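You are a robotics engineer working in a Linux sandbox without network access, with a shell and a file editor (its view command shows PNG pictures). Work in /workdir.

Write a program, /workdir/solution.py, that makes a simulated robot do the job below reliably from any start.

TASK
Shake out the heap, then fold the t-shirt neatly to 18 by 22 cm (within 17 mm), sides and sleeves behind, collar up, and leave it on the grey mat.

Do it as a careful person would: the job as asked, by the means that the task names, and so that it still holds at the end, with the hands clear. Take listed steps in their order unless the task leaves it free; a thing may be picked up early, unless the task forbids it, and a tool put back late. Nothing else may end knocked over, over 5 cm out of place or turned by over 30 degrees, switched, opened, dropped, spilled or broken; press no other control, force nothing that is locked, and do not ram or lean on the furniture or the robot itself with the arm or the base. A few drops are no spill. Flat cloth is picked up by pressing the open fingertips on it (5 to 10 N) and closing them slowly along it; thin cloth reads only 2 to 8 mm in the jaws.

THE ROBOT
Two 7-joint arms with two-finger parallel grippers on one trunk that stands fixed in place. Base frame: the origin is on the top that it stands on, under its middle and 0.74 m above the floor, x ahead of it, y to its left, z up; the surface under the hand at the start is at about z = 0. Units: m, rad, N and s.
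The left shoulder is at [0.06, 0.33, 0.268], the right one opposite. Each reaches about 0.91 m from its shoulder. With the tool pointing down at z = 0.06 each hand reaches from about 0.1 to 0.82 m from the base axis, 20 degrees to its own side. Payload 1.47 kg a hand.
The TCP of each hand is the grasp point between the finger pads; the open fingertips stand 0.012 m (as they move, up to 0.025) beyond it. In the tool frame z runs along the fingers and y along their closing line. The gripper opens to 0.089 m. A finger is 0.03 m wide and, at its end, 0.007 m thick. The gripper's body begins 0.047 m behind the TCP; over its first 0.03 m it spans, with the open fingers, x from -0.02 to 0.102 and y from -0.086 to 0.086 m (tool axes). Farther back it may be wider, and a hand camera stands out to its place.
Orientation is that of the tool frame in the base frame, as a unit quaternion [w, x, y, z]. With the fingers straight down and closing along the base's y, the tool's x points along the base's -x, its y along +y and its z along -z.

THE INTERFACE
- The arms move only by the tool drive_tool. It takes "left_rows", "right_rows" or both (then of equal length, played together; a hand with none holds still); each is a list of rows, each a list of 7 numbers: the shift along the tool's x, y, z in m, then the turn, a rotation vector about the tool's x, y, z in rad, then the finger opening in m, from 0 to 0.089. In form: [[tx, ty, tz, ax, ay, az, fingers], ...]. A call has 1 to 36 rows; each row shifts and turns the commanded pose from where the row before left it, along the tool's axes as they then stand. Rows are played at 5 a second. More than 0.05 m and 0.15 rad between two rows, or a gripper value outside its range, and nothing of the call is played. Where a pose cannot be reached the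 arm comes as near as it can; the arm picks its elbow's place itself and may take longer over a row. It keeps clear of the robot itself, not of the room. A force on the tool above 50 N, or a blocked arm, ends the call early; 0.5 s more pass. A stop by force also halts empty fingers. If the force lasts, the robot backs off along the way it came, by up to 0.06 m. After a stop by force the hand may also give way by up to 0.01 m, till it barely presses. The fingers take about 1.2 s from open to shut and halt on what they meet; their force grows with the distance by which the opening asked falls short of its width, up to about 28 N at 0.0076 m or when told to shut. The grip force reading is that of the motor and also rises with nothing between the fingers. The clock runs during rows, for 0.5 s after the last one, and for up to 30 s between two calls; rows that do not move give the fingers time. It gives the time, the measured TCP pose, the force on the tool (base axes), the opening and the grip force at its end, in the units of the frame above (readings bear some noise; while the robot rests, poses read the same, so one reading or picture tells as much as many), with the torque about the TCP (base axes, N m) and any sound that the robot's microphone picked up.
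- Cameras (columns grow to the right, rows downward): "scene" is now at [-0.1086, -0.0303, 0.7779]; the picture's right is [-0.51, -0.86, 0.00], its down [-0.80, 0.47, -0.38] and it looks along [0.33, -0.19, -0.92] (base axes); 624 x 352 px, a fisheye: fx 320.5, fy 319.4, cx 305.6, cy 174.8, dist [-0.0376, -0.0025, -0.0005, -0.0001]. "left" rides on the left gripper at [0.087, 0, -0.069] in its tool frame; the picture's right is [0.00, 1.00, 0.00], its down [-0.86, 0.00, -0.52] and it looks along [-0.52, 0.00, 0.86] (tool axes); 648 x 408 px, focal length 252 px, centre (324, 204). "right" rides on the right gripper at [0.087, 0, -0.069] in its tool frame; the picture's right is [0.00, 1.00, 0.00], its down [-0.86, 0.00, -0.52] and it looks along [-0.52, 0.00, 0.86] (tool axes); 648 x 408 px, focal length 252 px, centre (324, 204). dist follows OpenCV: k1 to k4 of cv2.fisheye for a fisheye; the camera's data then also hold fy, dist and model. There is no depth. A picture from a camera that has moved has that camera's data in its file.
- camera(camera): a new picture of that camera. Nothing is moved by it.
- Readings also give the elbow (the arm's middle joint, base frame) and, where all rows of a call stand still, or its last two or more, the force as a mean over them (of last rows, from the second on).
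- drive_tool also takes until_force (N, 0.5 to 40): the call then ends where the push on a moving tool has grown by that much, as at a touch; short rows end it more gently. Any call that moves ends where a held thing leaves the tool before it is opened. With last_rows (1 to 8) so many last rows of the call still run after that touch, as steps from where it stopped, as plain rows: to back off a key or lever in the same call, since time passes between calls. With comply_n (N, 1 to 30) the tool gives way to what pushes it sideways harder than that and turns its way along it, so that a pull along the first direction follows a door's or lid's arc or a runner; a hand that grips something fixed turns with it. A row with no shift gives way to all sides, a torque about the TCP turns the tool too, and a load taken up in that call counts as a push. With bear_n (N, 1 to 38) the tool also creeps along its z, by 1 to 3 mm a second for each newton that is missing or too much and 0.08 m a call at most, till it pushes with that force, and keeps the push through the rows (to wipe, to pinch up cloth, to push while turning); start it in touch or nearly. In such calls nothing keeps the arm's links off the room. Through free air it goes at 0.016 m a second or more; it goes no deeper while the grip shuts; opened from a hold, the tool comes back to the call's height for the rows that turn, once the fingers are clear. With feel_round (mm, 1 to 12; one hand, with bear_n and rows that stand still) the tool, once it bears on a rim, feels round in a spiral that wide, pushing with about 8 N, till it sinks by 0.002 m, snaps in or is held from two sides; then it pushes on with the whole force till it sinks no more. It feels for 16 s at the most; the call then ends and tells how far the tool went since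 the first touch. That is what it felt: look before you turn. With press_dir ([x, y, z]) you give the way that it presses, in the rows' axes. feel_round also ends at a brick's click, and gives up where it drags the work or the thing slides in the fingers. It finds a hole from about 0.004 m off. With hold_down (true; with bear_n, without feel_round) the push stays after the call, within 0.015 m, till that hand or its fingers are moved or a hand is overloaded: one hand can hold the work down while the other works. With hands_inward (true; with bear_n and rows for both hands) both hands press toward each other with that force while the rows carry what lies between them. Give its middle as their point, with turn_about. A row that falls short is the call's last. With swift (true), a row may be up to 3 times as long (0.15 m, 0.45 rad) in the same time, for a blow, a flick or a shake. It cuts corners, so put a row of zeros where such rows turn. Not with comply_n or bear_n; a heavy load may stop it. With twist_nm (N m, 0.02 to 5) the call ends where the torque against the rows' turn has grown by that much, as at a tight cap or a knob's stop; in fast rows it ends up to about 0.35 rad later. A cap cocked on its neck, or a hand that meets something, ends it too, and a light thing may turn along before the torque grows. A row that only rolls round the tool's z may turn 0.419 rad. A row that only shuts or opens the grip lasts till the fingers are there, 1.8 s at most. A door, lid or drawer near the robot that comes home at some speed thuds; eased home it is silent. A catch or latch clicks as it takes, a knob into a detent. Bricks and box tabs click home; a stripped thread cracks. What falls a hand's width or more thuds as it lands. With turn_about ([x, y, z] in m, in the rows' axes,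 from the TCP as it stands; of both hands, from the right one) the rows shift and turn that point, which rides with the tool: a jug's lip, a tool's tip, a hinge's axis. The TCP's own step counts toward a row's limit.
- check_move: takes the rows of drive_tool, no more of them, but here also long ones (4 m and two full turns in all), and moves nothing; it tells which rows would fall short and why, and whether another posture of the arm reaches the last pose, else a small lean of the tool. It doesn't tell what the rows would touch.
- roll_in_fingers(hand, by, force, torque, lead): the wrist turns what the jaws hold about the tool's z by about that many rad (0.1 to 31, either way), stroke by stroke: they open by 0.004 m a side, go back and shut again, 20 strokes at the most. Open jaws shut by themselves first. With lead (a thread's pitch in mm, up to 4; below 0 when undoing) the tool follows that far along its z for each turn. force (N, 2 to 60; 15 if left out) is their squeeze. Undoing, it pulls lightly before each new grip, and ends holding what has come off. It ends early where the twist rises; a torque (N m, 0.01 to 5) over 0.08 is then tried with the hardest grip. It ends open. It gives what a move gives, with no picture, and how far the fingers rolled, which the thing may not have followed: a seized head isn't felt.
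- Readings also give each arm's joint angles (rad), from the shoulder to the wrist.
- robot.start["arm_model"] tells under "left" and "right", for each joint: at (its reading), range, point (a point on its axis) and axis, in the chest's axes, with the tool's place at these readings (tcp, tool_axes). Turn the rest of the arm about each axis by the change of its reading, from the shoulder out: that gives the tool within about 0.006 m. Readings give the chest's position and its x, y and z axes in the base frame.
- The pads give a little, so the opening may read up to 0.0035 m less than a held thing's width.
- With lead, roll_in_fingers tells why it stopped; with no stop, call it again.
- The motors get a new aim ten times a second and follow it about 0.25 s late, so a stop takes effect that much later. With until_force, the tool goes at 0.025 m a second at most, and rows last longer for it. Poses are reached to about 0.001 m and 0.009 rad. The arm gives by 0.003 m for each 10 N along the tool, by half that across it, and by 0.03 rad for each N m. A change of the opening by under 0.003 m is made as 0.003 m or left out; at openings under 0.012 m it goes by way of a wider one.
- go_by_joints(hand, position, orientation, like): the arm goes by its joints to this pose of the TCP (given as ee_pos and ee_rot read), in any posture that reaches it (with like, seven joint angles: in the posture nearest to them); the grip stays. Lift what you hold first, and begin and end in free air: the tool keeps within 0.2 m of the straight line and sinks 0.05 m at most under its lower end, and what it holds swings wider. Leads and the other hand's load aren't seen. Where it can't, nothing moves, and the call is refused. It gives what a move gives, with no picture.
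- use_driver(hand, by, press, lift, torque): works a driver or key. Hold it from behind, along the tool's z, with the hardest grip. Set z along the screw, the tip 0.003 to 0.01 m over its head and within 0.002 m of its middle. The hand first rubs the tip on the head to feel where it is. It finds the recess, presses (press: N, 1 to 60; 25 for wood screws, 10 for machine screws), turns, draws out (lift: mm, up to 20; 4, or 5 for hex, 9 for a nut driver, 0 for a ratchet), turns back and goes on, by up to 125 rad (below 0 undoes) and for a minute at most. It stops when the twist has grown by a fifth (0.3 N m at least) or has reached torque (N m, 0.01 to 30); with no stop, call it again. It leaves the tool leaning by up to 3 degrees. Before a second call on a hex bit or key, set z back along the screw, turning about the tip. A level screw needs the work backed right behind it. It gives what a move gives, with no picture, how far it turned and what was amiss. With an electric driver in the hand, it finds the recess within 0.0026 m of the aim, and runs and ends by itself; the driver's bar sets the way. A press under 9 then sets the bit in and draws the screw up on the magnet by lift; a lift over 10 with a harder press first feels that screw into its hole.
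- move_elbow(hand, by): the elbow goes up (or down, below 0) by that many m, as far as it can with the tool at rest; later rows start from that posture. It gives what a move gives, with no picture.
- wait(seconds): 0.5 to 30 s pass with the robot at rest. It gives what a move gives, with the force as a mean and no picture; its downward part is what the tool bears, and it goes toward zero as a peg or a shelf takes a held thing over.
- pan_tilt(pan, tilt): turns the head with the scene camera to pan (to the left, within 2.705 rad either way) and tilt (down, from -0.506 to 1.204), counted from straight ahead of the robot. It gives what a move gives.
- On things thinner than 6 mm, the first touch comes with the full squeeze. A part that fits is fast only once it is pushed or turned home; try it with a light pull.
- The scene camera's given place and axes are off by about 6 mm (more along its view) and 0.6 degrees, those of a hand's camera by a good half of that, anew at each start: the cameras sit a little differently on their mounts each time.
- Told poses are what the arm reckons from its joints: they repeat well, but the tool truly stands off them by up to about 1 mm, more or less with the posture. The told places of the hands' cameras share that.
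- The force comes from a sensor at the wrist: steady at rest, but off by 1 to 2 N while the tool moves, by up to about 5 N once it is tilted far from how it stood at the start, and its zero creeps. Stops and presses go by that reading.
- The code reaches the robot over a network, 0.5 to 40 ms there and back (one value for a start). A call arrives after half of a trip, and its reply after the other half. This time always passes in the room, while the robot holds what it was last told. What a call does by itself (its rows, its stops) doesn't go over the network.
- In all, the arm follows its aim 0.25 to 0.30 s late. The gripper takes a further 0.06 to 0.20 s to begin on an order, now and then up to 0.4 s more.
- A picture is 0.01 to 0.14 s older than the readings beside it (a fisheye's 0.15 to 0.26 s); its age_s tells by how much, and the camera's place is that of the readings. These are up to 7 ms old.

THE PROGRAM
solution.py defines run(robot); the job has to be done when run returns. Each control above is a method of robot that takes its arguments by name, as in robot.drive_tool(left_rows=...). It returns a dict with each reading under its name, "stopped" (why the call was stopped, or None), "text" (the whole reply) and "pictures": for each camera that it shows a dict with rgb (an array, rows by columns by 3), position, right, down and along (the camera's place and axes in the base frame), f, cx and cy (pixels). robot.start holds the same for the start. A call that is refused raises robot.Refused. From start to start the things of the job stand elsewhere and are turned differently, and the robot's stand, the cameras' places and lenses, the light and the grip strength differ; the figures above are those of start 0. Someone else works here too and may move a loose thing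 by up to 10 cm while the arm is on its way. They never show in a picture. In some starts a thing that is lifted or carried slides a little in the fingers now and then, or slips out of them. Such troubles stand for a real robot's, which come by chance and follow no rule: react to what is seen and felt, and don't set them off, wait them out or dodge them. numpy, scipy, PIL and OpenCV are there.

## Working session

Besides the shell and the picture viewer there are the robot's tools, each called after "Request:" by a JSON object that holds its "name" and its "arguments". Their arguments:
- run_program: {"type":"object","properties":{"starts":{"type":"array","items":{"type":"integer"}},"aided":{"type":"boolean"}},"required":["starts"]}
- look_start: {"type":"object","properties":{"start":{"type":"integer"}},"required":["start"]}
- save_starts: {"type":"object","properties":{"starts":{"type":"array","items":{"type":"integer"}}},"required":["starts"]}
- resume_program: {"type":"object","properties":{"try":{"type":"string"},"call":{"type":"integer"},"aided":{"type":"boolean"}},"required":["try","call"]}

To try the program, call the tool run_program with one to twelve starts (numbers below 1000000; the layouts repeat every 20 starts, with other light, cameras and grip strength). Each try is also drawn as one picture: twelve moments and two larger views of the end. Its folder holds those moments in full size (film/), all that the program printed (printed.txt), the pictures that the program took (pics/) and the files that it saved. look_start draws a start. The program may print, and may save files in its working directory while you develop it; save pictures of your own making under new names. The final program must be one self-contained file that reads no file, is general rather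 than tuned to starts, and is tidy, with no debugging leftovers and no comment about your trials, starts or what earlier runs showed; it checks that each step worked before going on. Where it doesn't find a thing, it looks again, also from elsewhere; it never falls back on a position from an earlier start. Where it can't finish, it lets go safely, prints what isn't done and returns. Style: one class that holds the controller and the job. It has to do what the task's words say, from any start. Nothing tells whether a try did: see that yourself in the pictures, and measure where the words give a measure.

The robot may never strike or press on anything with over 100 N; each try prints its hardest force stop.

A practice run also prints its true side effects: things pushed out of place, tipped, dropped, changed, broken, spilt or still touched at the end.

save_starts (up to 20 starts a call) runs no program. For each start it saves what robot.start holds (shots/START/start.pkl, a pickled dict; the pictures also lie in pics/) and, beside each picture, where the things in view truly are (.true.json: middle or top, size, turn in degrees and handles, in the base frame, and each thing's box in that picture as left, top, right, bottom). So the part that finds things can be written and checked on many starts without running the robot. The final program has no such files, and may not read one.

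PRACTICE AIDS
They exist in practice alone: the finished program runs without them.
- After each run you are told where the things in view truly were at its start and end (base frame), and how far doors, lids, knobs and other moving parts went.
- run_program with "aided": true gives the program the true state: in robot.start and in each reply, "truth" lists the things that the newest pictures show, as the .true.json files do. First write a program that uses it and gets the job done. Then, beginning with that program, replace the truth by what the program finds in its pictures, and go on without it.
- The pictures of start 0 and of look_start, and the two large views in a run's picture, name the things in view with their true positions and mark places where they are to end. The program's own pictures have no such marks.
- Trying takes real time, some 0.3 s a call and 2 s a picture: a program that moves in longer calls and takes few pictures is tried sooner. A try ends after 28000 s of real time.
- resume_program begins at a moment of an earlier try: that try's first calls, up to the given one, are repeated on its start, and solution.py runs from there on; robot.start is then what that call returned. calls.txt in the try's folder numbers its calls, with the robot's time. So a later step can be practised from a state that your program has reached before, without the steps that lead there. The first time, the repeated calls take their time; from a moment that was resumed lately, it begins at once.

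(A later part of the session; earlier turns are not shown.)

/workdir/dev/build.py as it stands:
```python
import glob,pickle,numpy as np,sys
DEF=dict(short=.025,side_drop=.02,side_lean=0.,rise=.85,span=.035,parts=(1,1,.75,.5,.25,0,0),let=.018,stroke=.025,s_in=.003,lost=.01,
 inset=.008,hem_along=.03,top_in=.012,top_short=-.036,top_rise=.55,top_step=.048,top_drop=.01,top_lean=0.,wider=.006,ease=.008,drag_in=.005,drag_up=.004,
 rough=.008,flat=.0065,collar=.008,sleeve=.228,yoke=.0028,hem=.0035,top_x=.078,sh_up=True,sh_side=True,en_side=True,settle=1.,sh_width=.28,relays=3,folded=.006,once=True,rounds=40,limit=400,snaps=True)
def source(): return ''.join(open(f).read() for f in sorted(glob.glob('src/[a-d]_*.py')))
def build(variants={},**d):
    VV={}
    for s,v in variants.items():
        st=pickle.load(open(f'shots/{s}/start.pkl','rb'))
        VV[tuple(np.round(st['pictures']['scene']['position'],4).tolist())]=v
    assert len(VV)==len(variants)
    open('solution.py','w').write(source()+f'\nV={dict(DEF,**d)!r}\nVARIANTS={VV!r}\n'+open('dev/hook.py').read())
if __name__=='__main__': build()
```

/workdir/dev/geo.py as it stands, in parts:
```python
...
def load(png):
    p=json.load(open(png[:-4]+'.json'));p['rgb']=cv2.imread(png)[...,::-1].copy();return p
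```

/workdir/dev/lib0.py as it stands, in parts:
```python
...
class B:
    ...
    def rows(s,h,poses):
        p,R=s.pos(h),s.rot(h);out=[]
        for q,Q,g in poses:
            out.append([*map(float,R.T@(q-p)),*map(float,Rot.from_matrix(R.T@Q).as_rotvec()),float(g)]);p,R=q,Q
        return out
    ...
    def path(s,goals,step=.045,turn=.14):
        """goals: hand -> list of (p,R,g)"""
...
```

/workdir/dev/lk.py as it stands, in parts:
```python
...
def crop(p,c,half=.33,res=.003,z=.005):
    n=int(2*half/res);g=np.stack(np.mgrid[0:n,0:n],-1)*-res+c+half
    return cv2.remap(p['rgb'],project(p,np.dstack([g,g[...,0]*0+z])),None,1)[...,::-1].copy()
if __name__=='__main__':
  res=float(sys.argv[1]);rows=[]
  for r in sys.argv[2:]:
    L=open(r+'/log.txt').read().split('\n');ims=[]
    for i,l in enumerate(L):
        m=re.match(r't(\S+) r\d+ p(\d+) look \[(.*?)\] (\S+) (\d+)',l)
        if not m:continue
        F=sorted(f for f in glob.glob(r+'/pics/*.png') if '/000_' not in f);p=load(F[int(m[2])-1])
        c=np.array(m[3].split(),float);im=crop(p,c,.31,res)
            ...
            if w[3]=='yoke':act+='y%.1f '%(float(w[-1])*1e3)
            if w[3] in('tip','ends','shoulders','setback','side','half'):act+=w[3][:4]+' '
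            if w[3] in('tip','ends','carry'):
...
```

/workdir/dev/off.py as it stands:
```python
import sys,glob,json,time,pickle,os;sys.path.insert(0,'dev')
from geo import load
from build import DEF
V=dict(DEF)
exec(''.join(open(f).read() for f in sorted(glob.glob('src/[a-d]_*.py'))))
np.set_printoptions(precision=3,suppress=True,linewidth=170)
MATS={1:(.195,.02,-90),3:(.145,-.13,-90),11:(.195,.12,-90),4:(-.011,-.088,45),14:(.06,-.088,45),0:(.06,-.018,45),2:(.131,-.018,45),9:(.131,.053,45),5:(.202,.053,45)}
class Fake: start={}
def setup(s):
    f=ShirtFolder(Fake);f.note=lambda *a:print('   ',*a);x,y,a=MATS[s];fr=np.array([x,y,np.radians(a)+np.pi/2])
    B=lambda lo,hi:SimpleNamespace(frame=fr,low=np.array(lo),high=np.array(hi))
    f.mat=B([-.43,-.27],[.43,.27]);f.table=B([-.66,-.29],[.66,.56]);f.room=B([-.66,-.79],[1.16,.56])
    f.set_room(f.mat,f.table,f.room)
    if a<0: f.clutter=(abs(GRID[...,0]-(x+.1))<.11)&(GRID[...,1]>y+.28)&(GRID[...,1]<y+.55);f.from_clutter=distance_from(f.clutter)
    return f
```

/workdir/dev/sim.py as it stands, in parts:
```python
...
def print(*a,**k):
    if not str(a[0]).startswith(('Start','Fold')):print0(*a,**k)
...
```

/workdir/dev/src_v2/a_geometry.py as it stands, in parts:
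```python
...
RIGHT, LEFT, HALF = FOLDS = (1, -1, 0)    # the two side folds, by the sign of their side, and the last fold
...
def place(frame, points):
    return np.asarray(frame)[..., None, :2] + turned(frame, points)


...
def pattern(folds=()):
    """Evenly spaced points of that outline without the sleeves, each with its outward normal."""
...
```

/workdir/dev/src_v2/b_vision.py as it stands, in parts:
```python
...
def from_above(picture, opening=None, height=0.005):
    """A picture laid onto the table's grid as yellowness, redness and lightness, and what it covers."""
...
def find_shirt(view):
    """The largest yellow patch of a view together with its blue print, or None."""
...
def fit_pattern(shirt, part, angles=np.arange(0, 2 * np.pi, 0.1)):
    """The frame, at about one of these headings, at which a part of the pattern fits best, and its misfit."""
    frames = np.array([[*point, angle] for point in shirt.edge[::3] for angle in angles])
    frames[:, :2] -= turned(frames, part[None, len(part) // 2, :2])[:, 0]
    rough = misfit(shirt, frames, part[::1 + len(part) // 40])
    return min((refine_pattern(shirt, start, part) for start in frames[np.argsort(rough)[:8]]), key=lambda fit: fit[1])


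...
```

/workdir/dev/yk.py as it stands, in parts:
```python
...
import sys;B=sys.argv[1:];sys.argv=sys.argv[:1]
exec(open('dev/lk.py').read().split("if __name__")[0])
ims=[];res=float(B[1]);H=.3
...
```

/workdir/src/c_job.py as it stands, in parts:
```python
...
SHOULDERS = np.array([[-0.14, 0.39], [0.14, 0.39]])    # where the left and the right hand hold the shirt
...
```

View /workdir/pics/s.png

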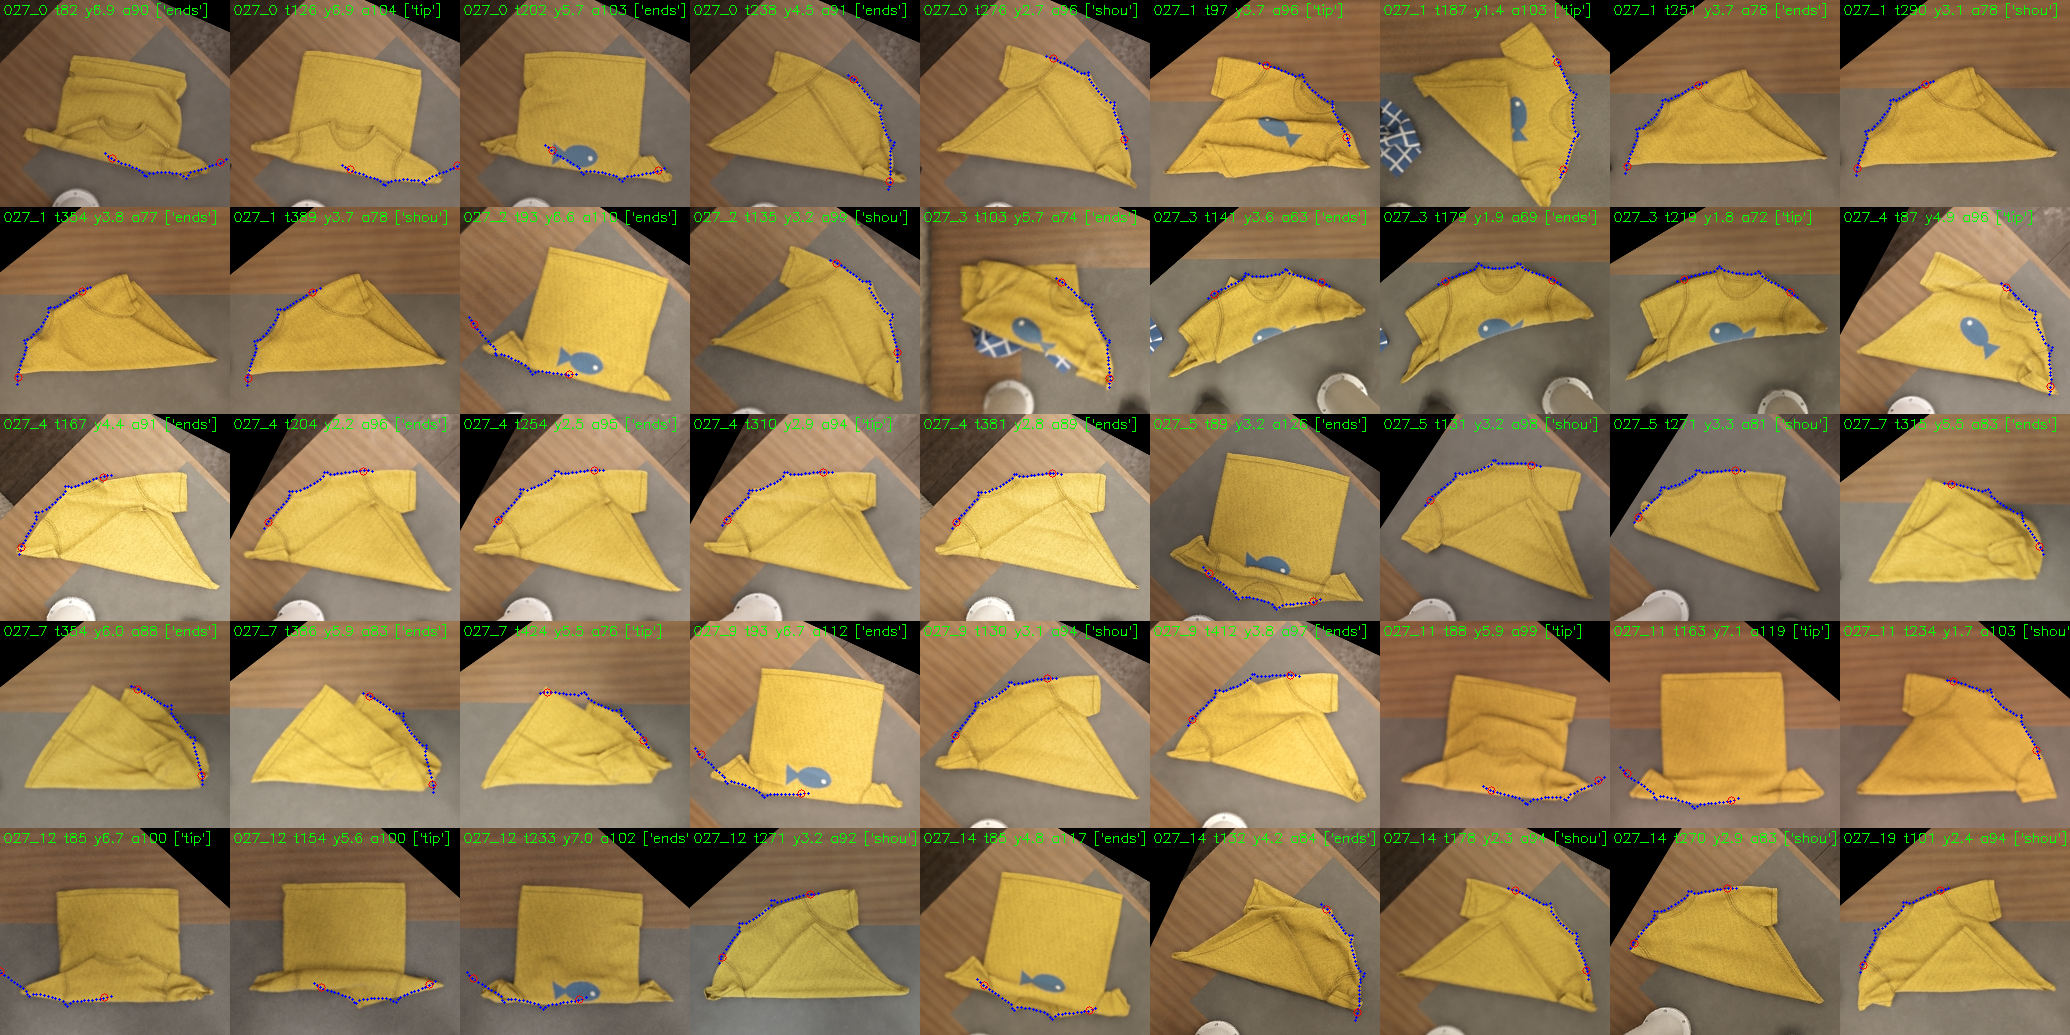

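```bash
cd /workdir; cp -r src dev/src_v3; python3 - <<'E'
import sys;sys.path.insert(0,'dev');from ed import sub
sub('a','''def pattern(folds=()):
    """Evenly spaced points of that outline without the sleeves, each with its outward normal."""''','''def pattern(folds=(), sleeve=0):
    """Evenly spaced points of that outline, each with its outward normal; of the sleeves only that on one side."""''',
'''    return rows[(abs(rows[:, 0]) < 0.1) | (abs(rows[:, 1] - 0.303) > 0.076)]


YOKE = pattern()[pattern()[:, 1] > 0.3]
HEM = pattern()[pattern()[:, 1] < 0.17]
''','''    return rows[(abs(rows[:, 0]) < 0.1) | (abs(rows[:, 1] - 0.303) > 0.076) | (sleeve * rows[:, 0] > 0)]


YOKE = pattern()[pattern()[:, 1] > 0.3]
YOKES = [rows[(rows[:, 1] > 0.27) & (side * rows[:, 0] > -0.13)] for side in (RIGHT, LEFT) for rows in [pattern((), side)]]
HEM = pattern()[pattern()[:, 1] < 0.17]
''')
E
cat > dev/y2.py <<'E'
import sys;B=sys.argv[1:];sys.argv=sys.argv[:1]
exec(open('dev/lk.py').read().split("if __name__")[0])
def looks(B,kinds):
  for r in sum([sorted(glob.glob('runs/'+b.replace('_','_start'))) for b in B],[]):
    L=open(r+'/log.txt').read().split('\n');F=sorted(f for f in glob.glob(r+'/pics/*.png') if '/000_' not in f);last=''
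    for i,l in enumerate(L):
        w=l.split()
        if len(w)>3 and w[3] in('tip','ends','diagonal','shoulders','setback','side','half','drags'):last=w[3]
        m=re.match(r't(\S+) r\d+ p(\d+) look \[(.*?)\] (\S+) (\d+)',l)
        if m and last in kinds:yield r[5:].replace('start',''),float(m[1]),load(F[int(m[2])-1]),l
def sheet(ims,cols):
    while len(ims)%cols:ims.append(ims[0]*0)
    cv2.imwrite('pics/s.png',np.vstack([np.hstack(ims[j:j+cols]) for j in range(0,len(ims),cols)]));print(len(ims))
if __name__=='__main__':
  ims=[];res=float(B[1]);H=.3
  for r,t,p,l in looks(B[3:],B[2].split(',')):
    s=find_shirt(from_above(p,.089));c=s.middle;im=crop(p,c,H,res);px=lambda q:np.int32((c+H-q)/res)[...,::-1]
    fits=[fit_pattern(s,P) for P in YOKES+[YOKE,HEM]];k=np.argmin([f[1] for f in fits[:2]]);fr=fits[k][0]
    for q in px(place(fr,YOKES[k][::2,:2])):cv2.circle(im,tuple(q.tolist()),1,(255,0,0),-1)
    for q in px(place(fr,SHOULDERS)):cv2.circle(im,tuple(q.tolist()),4,(0,0,255),1)
    cv2.putText(im,'%s t%d s%.0f y%.0f h%.0f a%.0f'%(r[1:],t,1e4*fits[k][1],1e4*fits[2][1],1e4*fits[3][1],1e3*s.area),(3,14),0,.42,(0,255,0),1);ims.append(im[:int(len(im)*.9)])
  sheet(ims,int(B[0]))
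E
time python3 dev/y2.py 9 .0026 ends '027_*'
```

```text
45
real	0m20.348s
user	0m20.500s
sys	0m0.320s
```

View /workdir/pics/s.png

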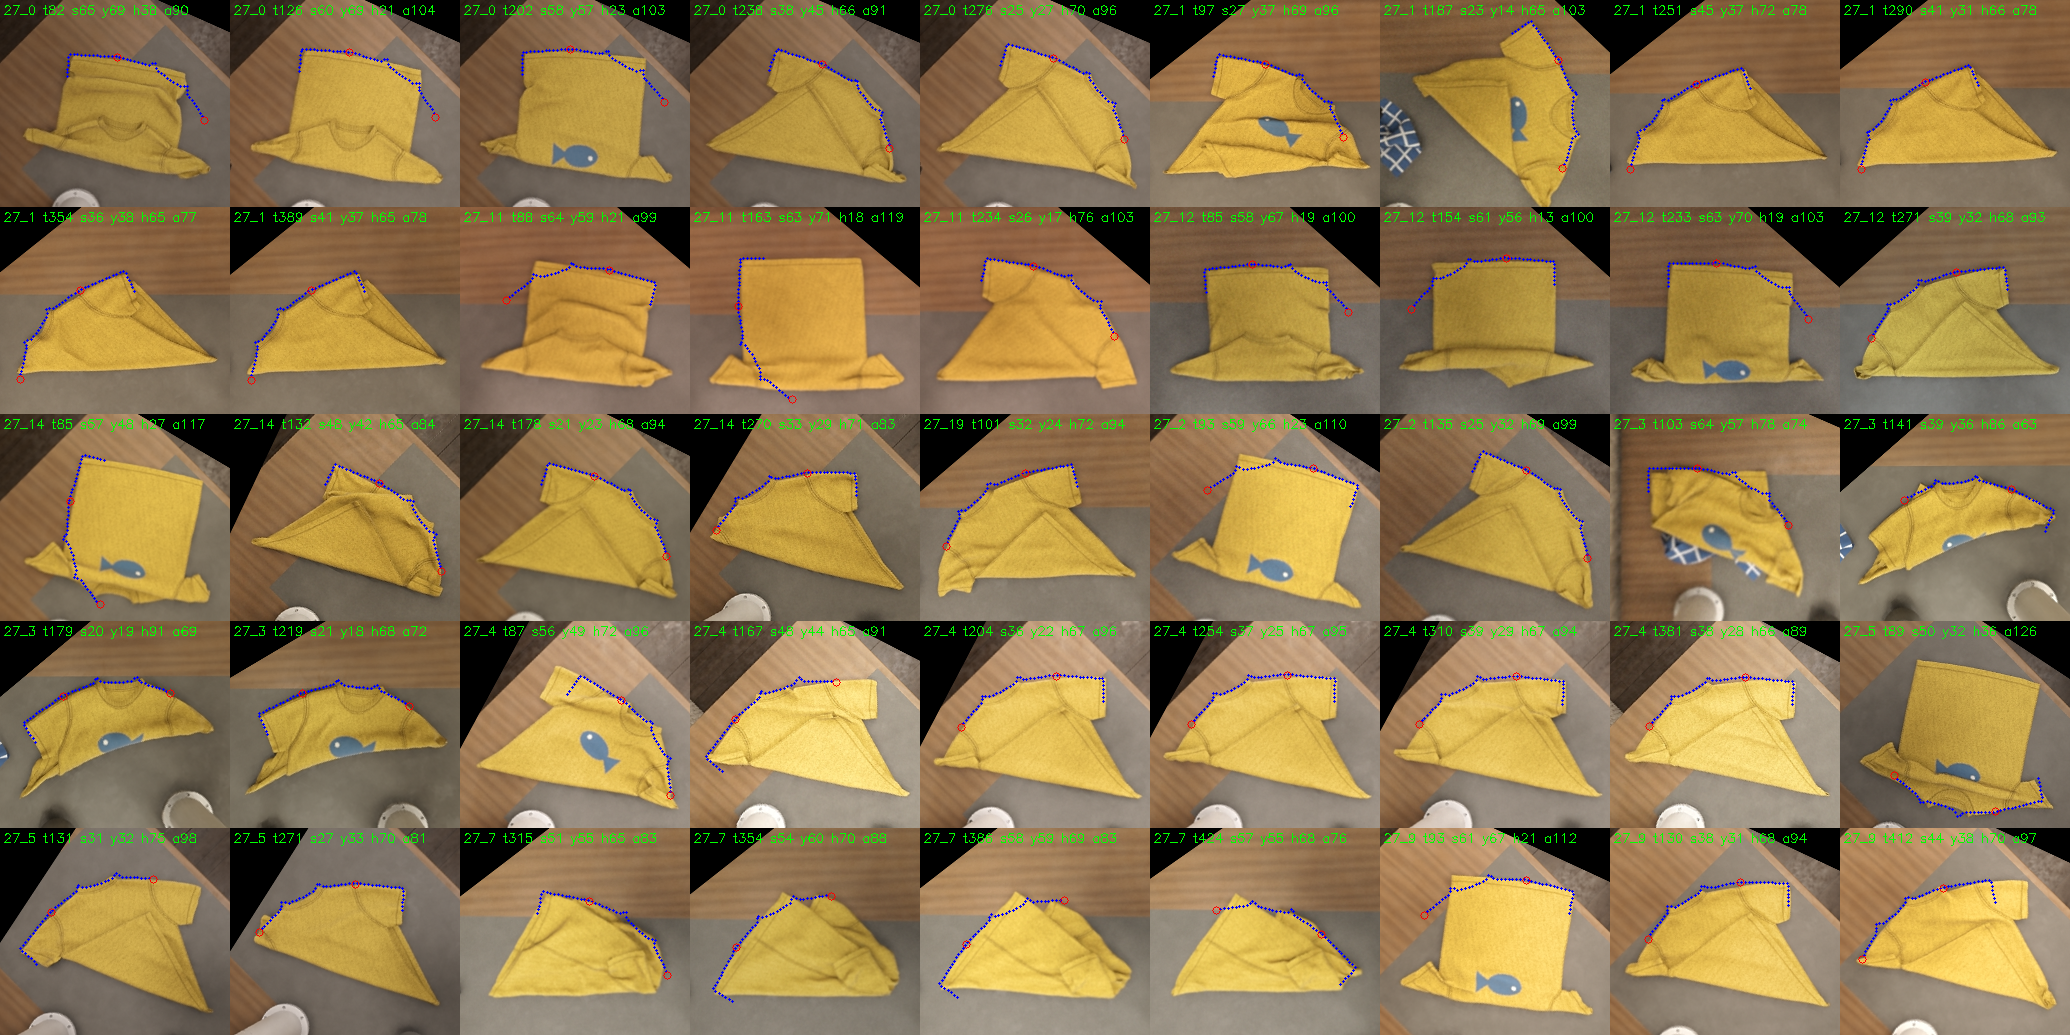

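```bash
cd /workdir; cat dev/sn.py; for s in 11 19 2 9; do echo == $s; awk '/ half /{p=1} p' runs/027_start$s/log.txt | grep -E ' (half|held|hover|setback|final) ' | cut -c1-220 | head -12; done; cat dev/e8.py
```

```text
# snaps:  sn.py cols width run:name[:tmin-tmax] ...
import sys,glob,re,cv2,numpy as np
cols,w=int(sys.argv[1]),int(sys.argv[2]);ims=[]
for a in sys.argv[3:]:
    a=a.split(':');r='runs/'+a[0].replace('_','_start');lo,hi=map(float,a[2].split('-')) if len(a)>2 else (0,1e9)
    F=sorted(f for f in glob.glob(r+'/pics/*.png') if '/000_' not in f);last=0
    for l in open(r+'/log.txt'):
        m=re.match(r't(\S+) r\d+ p(\d+) (\S+) ?(\S*)',l)
        if not m:continue
        n=int(m[2])
        if (m[3]=='snap' and m[4] in a[1].split(',') or m[3] in a[1].split(',')) and lo<=float(m[1])<=hi:
            for f in F[last if m[3]=='snap' else n-1:n]:
                im=cv2.imread(f)
                if 'scene' in f: im=im[:220,140:490]
                im=cv2.resize(im,(w,int(w*.63)),interpolation=cv2.INTER_AREA if w<im.shape[1] else cv2.INTER_CUBIC)
                cv2.putText(im,'%s t%d %s %s'%(a[0],float(m[1]),m[4],f[-9:-4]),(3,14),0,.5,(0,255,0),1);ims.append(im)
        last=n
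while len(ims)%cols:ims.append(ims[0]*0)
cv2.imwrite('pics/s.png',np.vstack([np.hstack(ims[j:j+cols]) for j in range(0,len(ims),cols)]));print(len(ims))
== 11
t319.5 r2347 p43 half [[ 0.078  0.402] [-0.078  0.4  ]] 0.0100
t324.5 r2356 p44 hover right [ 0.002 -0.006] 0.0129 0.0700
t324.5 r2357 p45 hover left [ 0.002 -0.006] 0.0139 0.0494
t334.1 r2554 p45 held [('r', 0.0023, array([ 0.581, -0.166,  0.028]), [-0.6, -0.4, 5.8]), ('l', 0.0076, array([ 0.615, -0.014,  0.029]), [0.5, 0.1, 5.4])]
t335.8 r2588 p47 setback stopped in row 4 (left hand): the held thing left the tool; the commanded pose is now the measured one
t346.7 r2626 p48 half [[ 0.079  0.4  ] [-0.077  0.383]] 0.0100
t351.9 r2635 p49 hover right [ 0.    -0.006] 0.0140 0.0615
t351.9 r2636 p50 hover left [ 0.    -0.004] 0.0130 0.0413
t366.3 r2912 p50 held [('r', 0.0032, array([ 0.58 , -0.176,  0.028]), [-1.0, 0.2, 6.7]), ('l', 0.0076, array([ 0.604, -0.02 ,  0.028]), [-0.7, 0.3, 5.3])]
t369.7 r3034 p52 held [('r', 0.0027, array([ 0.214, -0.078,  0.036]), [0.2, -0.4, 3.1]), ('l', 0.0032, array([0.271, 0.069, 0.038]), [0.5, 0.0, 5.8])]
t380.2 r3112 p55 final 0.1808 0.2079 0.9321 851 0.0540
== 19
t196.9 r1327 p31 half [[ 0.078  0.399] [-0.078  0.394]] 0.0080
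t202.8 r1340 p32 hover right [-0.006 -0.006] 0.0270 0.0680
t202.8 r1341 p33 hover left [-0.006 -0.012] 0.0215 0.1160
t213.4 r1471 p33 held [('r', 0.0, array([ 0.602, -0.037,  0.028]), [-1.0, -0.2, 5.9]), ('l', 0.0076, array([0.572, 0.107, 0.029]), [-1.0, -0.1, 5.3])]
t213.4 r1471 p33 setback the right hand holds no cloth
t225.7 r1519 p34 half [[ 0.078  0.396] [-0.078  0.389]] 0.0090
t230.7 r1526 p35 hover right [-0.006 -0.01 ] 0.0075 0.0710
t230.7 r1527 p36 hover left [-0.008 -0.008] 0.0076 0.1017
t236.6 r1587 p36 held [('r', 0.0028, array([ 0.611, -0.041,  0.029]), [1.0, 0.2, 5.3]), ('l', 0.0052, array([0.574, 0.111, 0.029]), [-0.1, 0.2, 6.0])]
t239.8 r1643 p38 held [('r', 0.0024, array([ 0.242, -0.107,  0.037]), [0.7, -0.5, 4.0]), ('l', 0.0052, array([0.221, 0.049, 0.038]), [0.1, 1.0, 5.3])]
t248.2 r1719 p41 final 0.1905 0.2247 0.8956 922 0.0385
== 2
t250.5 r1860 p40 half [[ 0.078  0.393] [-0.078  0.395]] 0.0020
t255.7 r1868 p41 hover right [-0.006  0.006] 0.0162 0.0831
t255.7 r1869 p42 hover left [-0.004  0.002] 0.0151 0.0389
t265.0 r1987 p42 held [('r', 0.008, array([0.588, 0.076, 0.03 ]), [-0.8, -0.2, 5.4]), ('l', 0.0076, array([0.513, 0.207, 0.03 ]), [0.3, -0.5, 5.1])]
t269.0 r2041 p44 held [('r', 0.0032, array([ 0.26 , -0.115,  0.039]), [-0.9, 0.5, 1.9]), ('l', 0.0032, array([0.181, 0.014, 0.04 ]), [0.3, 0.4, 2.5])]
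t276.5 r2081 p47 final 0.1871 0.2159 0.9224 847 0.0575
== 9
t266.1 r1893 p47 half [[ 0.078  0.385] [-0.078  0.402]] 0.0010
t271.3 r1901 p48 hover right [-0.004 -0.002] 0.0086 0.0216
t271.3 r1902 p49 hover left [-0.006  0.004] 0.0140 0.0517
t280.9 r2030 p49 held [('r', 0.0073, array([0.546, 0.155, 0.031]), [-0.9, 0.3, 5.3]), ('l', 0.0076, array([0.481, 0.302, 0.028]), [-1.4, -1.3, 6.1])]
t286.9 r2143 p51 held [('r', 0.0026, array([ 0.229, -0.027,  0.04 ]), [-1.2, -0.2, 4.9]), ('l', 0.0036, array([0.134, 0.107, 0.038]), [0.2, -0.6, 2.3])]
t300.2 r2210 p54 final 0.2012 0.2218 0.9126 770 0.1070
t306.2 r2220 p56 hover left [-0.004  0.006] 0.0333 0.0763
t314.9 r2389 p56 held [('l', 0.0073, array([0.284, 0.2  , 0.032]), [1.0, -0.1, 5.8])]
t321.6 r2503 p56 held [('l', 0.002, array([0.378, 0.088, 0.571]), [-0.1, -1.0, 0.0])]
t329.9 r2631 p56 held [('l', 0.002, array([0.535, 0.224, 0.034]), [-0.2, -0.6, 1.1])]
t339.9 r2686 p58 hover right [-0.002 -0.004] 0.0118 0.0409
t349.1 r2815 p58 held [('r', 0.0076, array([0.344, 0.046, 0.027]), [-0.6, -0.2, 5.7])]
import sys;sys.path.insert(0,'dev')
from build import build
v=eval('dict(%s)'%' '.join(sys.argv[1:]))
build({},**dict(dict(limit=9999,folds=[1,-1],head=0.),**v))
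open('solution.py','a').write('''
import re
def _exp(self):
    self.note('variant',%r)
    self.get_ready()
    self.folds=list(V['folds']);self.frame=np.array([.17,0,V['head']]);self.hangs=['shoulders']
    try:
        for _ in range(V.get('steps',5)):
            if HALF in self.folds:
                print(self.faults(self.look()),_log[-2][:80],self.truth['top_z'])
                self.opening={h:WIDE for h in HANDS};self.travel({'left':np.r_[self.shirt.middle+[0,.14],.13,-1.57,0,-.5]});self.snap('close','left')
                break
            self.next_step()
    except Setback as e:
        print(e);self.note('setback',e)
    print([re.findall(r"'[lr]', ([.\\d]+)",l) for l in _log if ' held ' in l])
ShirtFolder.run=_exp
'''%v)
```

```bash
cd /workdir; python3 dev/sn.py 5 420 027_11:hover,pinched,look:319-385 027_19:hover,pinched,look:196-250
```

```text
20
```

View /workdir/pics/s.png

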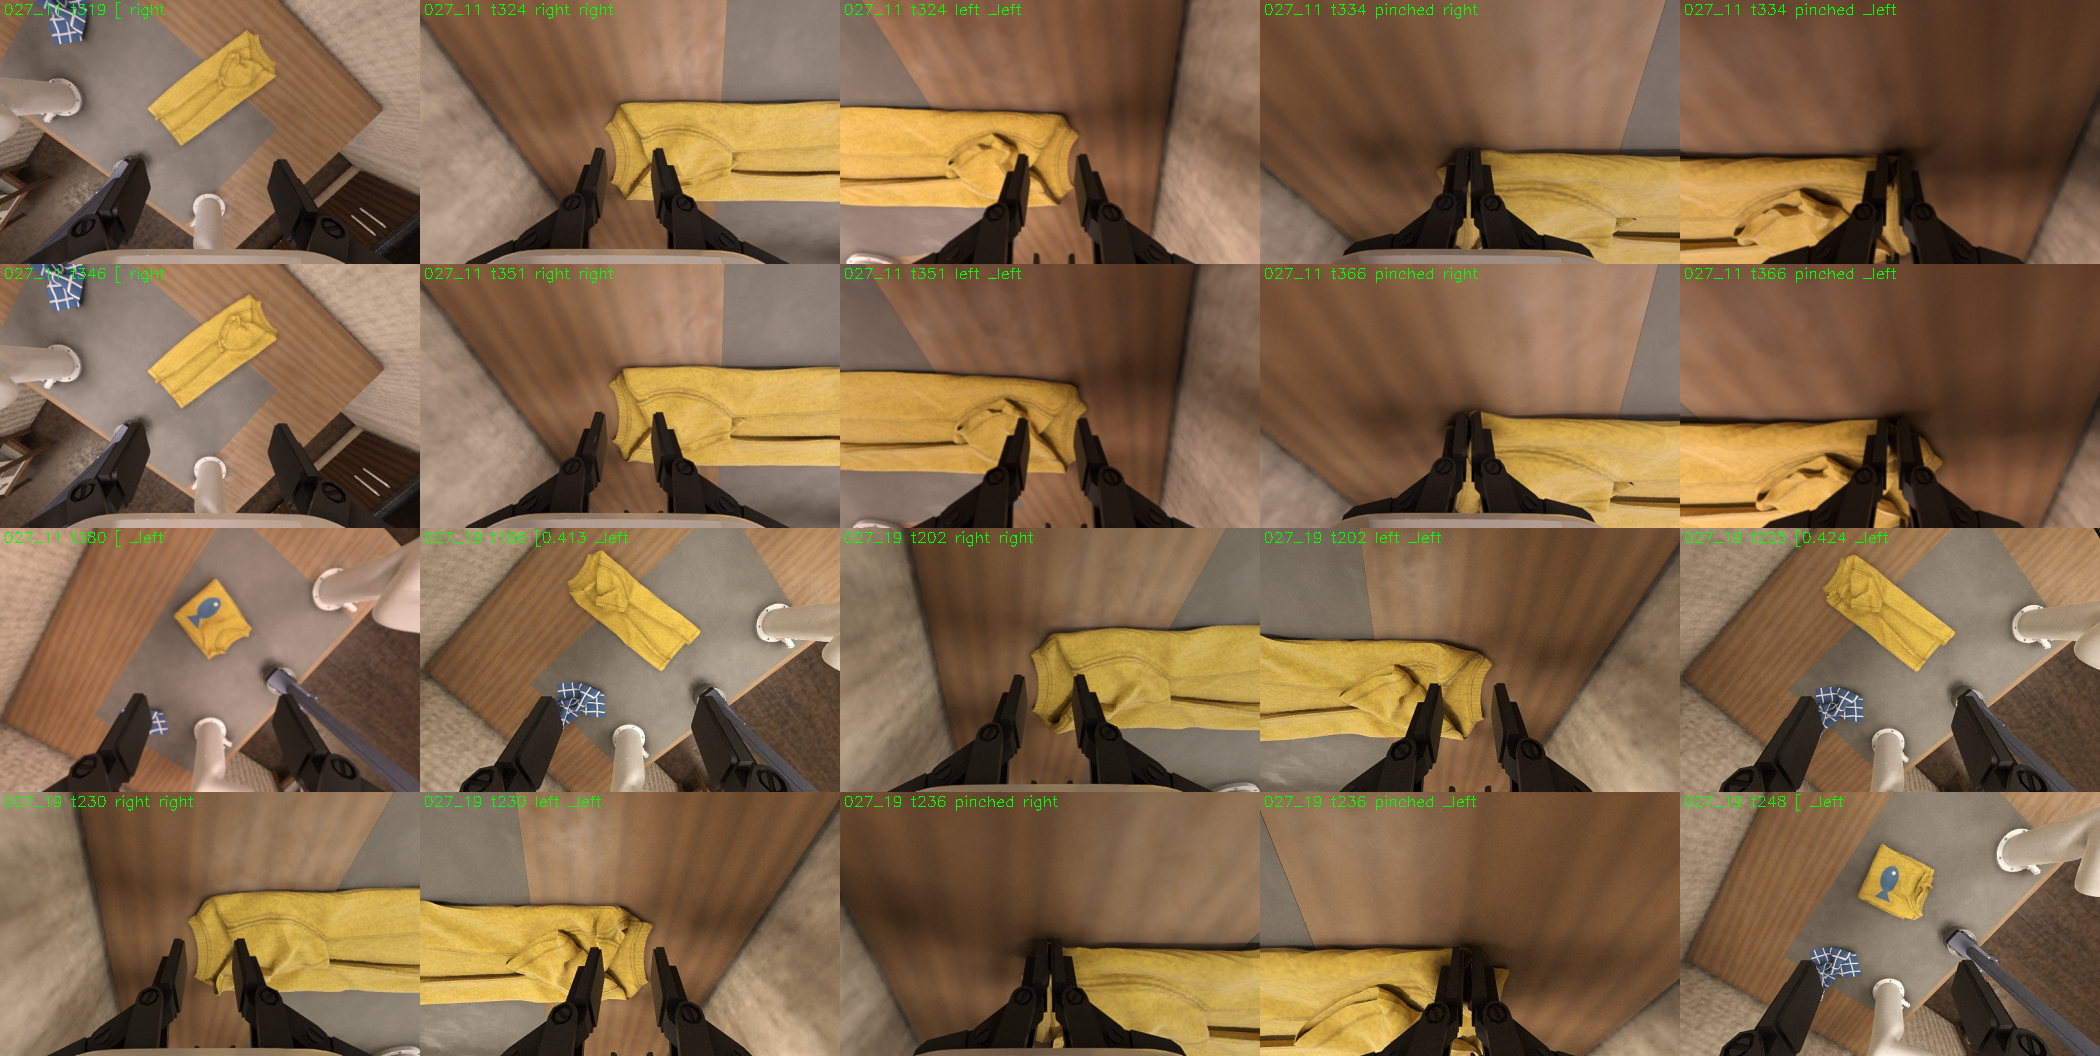

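```bash
cd /workdir; cat dev/fl.py | head -20; python3 dev/fl.py 6 .0014 .25 027_2:187,203,220,235,250,276 027_9:178,200,216,235,266,300 027_0:324,352,382,410 027_5:374,410; grep -E ' (drags|carry|margins) ' runs/027_start9/log.txt | cut -c1-420
```

```text
# fl.py cols res half run:t,t,...   rectified looks
import sys;A=sys.argv[1:];sys.argv=sys.argv[:1]
exec(open('dev/lk.py').read().split("if __name__")[0])
def looks(r):
    F=sorted(f for f in glob.glob(r+'/pics/*.png') if '/000_' not in f)
    for l in open(r+'/log.txt'):
        m=re.match(r't(\S+) r\d+ p(\d+) look \[(.*?)\] (\S+) (\d+)',l)
        if m:yield float(m[1]),F[int(m[2])-1],np.array(m[3].split(),float),l
if __name__=='__main__':
    cols,res,half=int(A[0]),float(A[1]),float(A[2]);ims=[]
    for a in A[3:]:
        r,ts=a.split(':');ts=[int(t) for t in ts.split(',')]
        for t,f,c,l in looks('runs/'+r.replace('_','_start')):
            if int(t) in ts:
                im=crop(load(f),c,half,res);cv2.putText(im,'%s t%d'%(r,t),(3,14),0,.5,(0,255,0),1);ims.append(im)
    while len(ims)%cols:ims.append(ims[0]*0)
    cv2.imwrite('pics/s.png',np.vstack([np.hstack(ims[j:j+cols]) for j in range(0,len(ims),cols)]))
t178.2 r1226 p19 margins {1: 0.002, -1: -0.053, 0: -0.05}
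t178.2 r1226 p19 carry {'left': array([[0.575, 0.093, 0.028, 0.949, 0.   , 0.   ],       [0.369, 0.241, 0.048, 0.949, 0.   , 0.   ]]), 'right': array([[ 0.345, -0.088,  0.028,  0.949,  0.   ,  0.   ],       [ 0.272, -0.036,  0.048,  0.949,  0.   ,  0.   ]])} -0.0000
t195.8 r1352 p26 margins {1: 0.001, -1: -0.063, 0: -0.054}
t195.8 r1353 p26 drags [(np.float64(-0.184), array([ 0.203, -0.224,  1.193])), (np.float64(-0.536), array([ 0.229, -0.02 ,  0.999])), (np.float64(-0.005), array([ 0.245, -0.075,  0.757]))]
t195.8 r1353 p26 carry {'right': array([[ 0.317, -0.042,  0.028, -0.576,  0.   ,  0.   ],       [ 0.341, -0.104,  0.032, -0.813,  0.   ,  0.   ]]), 'left': array([[ 0.483,  0.22 ,  0.028, -0.576,  0.   ,  0.   ],       [ 0.564,  0.111,  0.032, -0.813,  0.   ,  0.   ]])} 0.0395
t217.5 r1550 p33 margins {1: -0.124, -1: 0.039, 0: -0.012}
t217.5 r1550 p33 carry {'left': array([[0.32 , 0.317, 0.028, 0.745, 0.   , 0.   ],       [0.494, 0.129, 0.048, 0.745, 0.   , 0.   ]]), 'right': array([[ 0.159,  0.059,  0.028,  0.745,  0.   ,  0.   ],       [ 0.224, -0.011,  0.048,  0.745,  0.   ,  0.   ]])} 0.0382
t247.2 r1776 p40 margins {1: -0.116, -1: 0.034, 0: -0.013}
t247.2 r1777 p40 drags [(np.float64(-0.086), array([ 0.183, -0.164,  0.865])), (np.float64(-0.293), array([ 0.242, -0.051,  0.734])), (np.float64(-0.034), array([ 0.245, -0.076,  0.696])), (np.float64(-0.024), array([0.17 , 0.032, 0.511]))]
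t247.2 r1777 p40 carry {'right': array([[ 0.21 ,  0.029,  0.028, -0.824,  0.   ,  0.   ],       [ 0.17 ,  0.134,  0.032, -1.059,  0.   ,  0.   ]]), 'left': array([[ 0.437,  0.239,  0.028, -0.824,  0.   ,  0.   ],       [ 0.441,  0.286,  0.032, -1.059,  0.   ,  0.   ]])} 0.0392
t266.1 r1893 p47 margins {1: -0.063, -1: 0.013, 0: -0.005}
t266.1 r1893 p47 carry {'right': array([[ 0.549,  0.155,  0.028, -1.051,  0.   ,  0.   ],       [ 0.233, -0.025,  0.038, -1.051,  0.   ,  0.   ]]), 'left': array([[0.486, 0.299, 0.028, 2.09 , 0.   , 0.   ],       [0.141, 0.102, 0.038, 2.09 , 0.   , 0.   ]])} 0.0017
```

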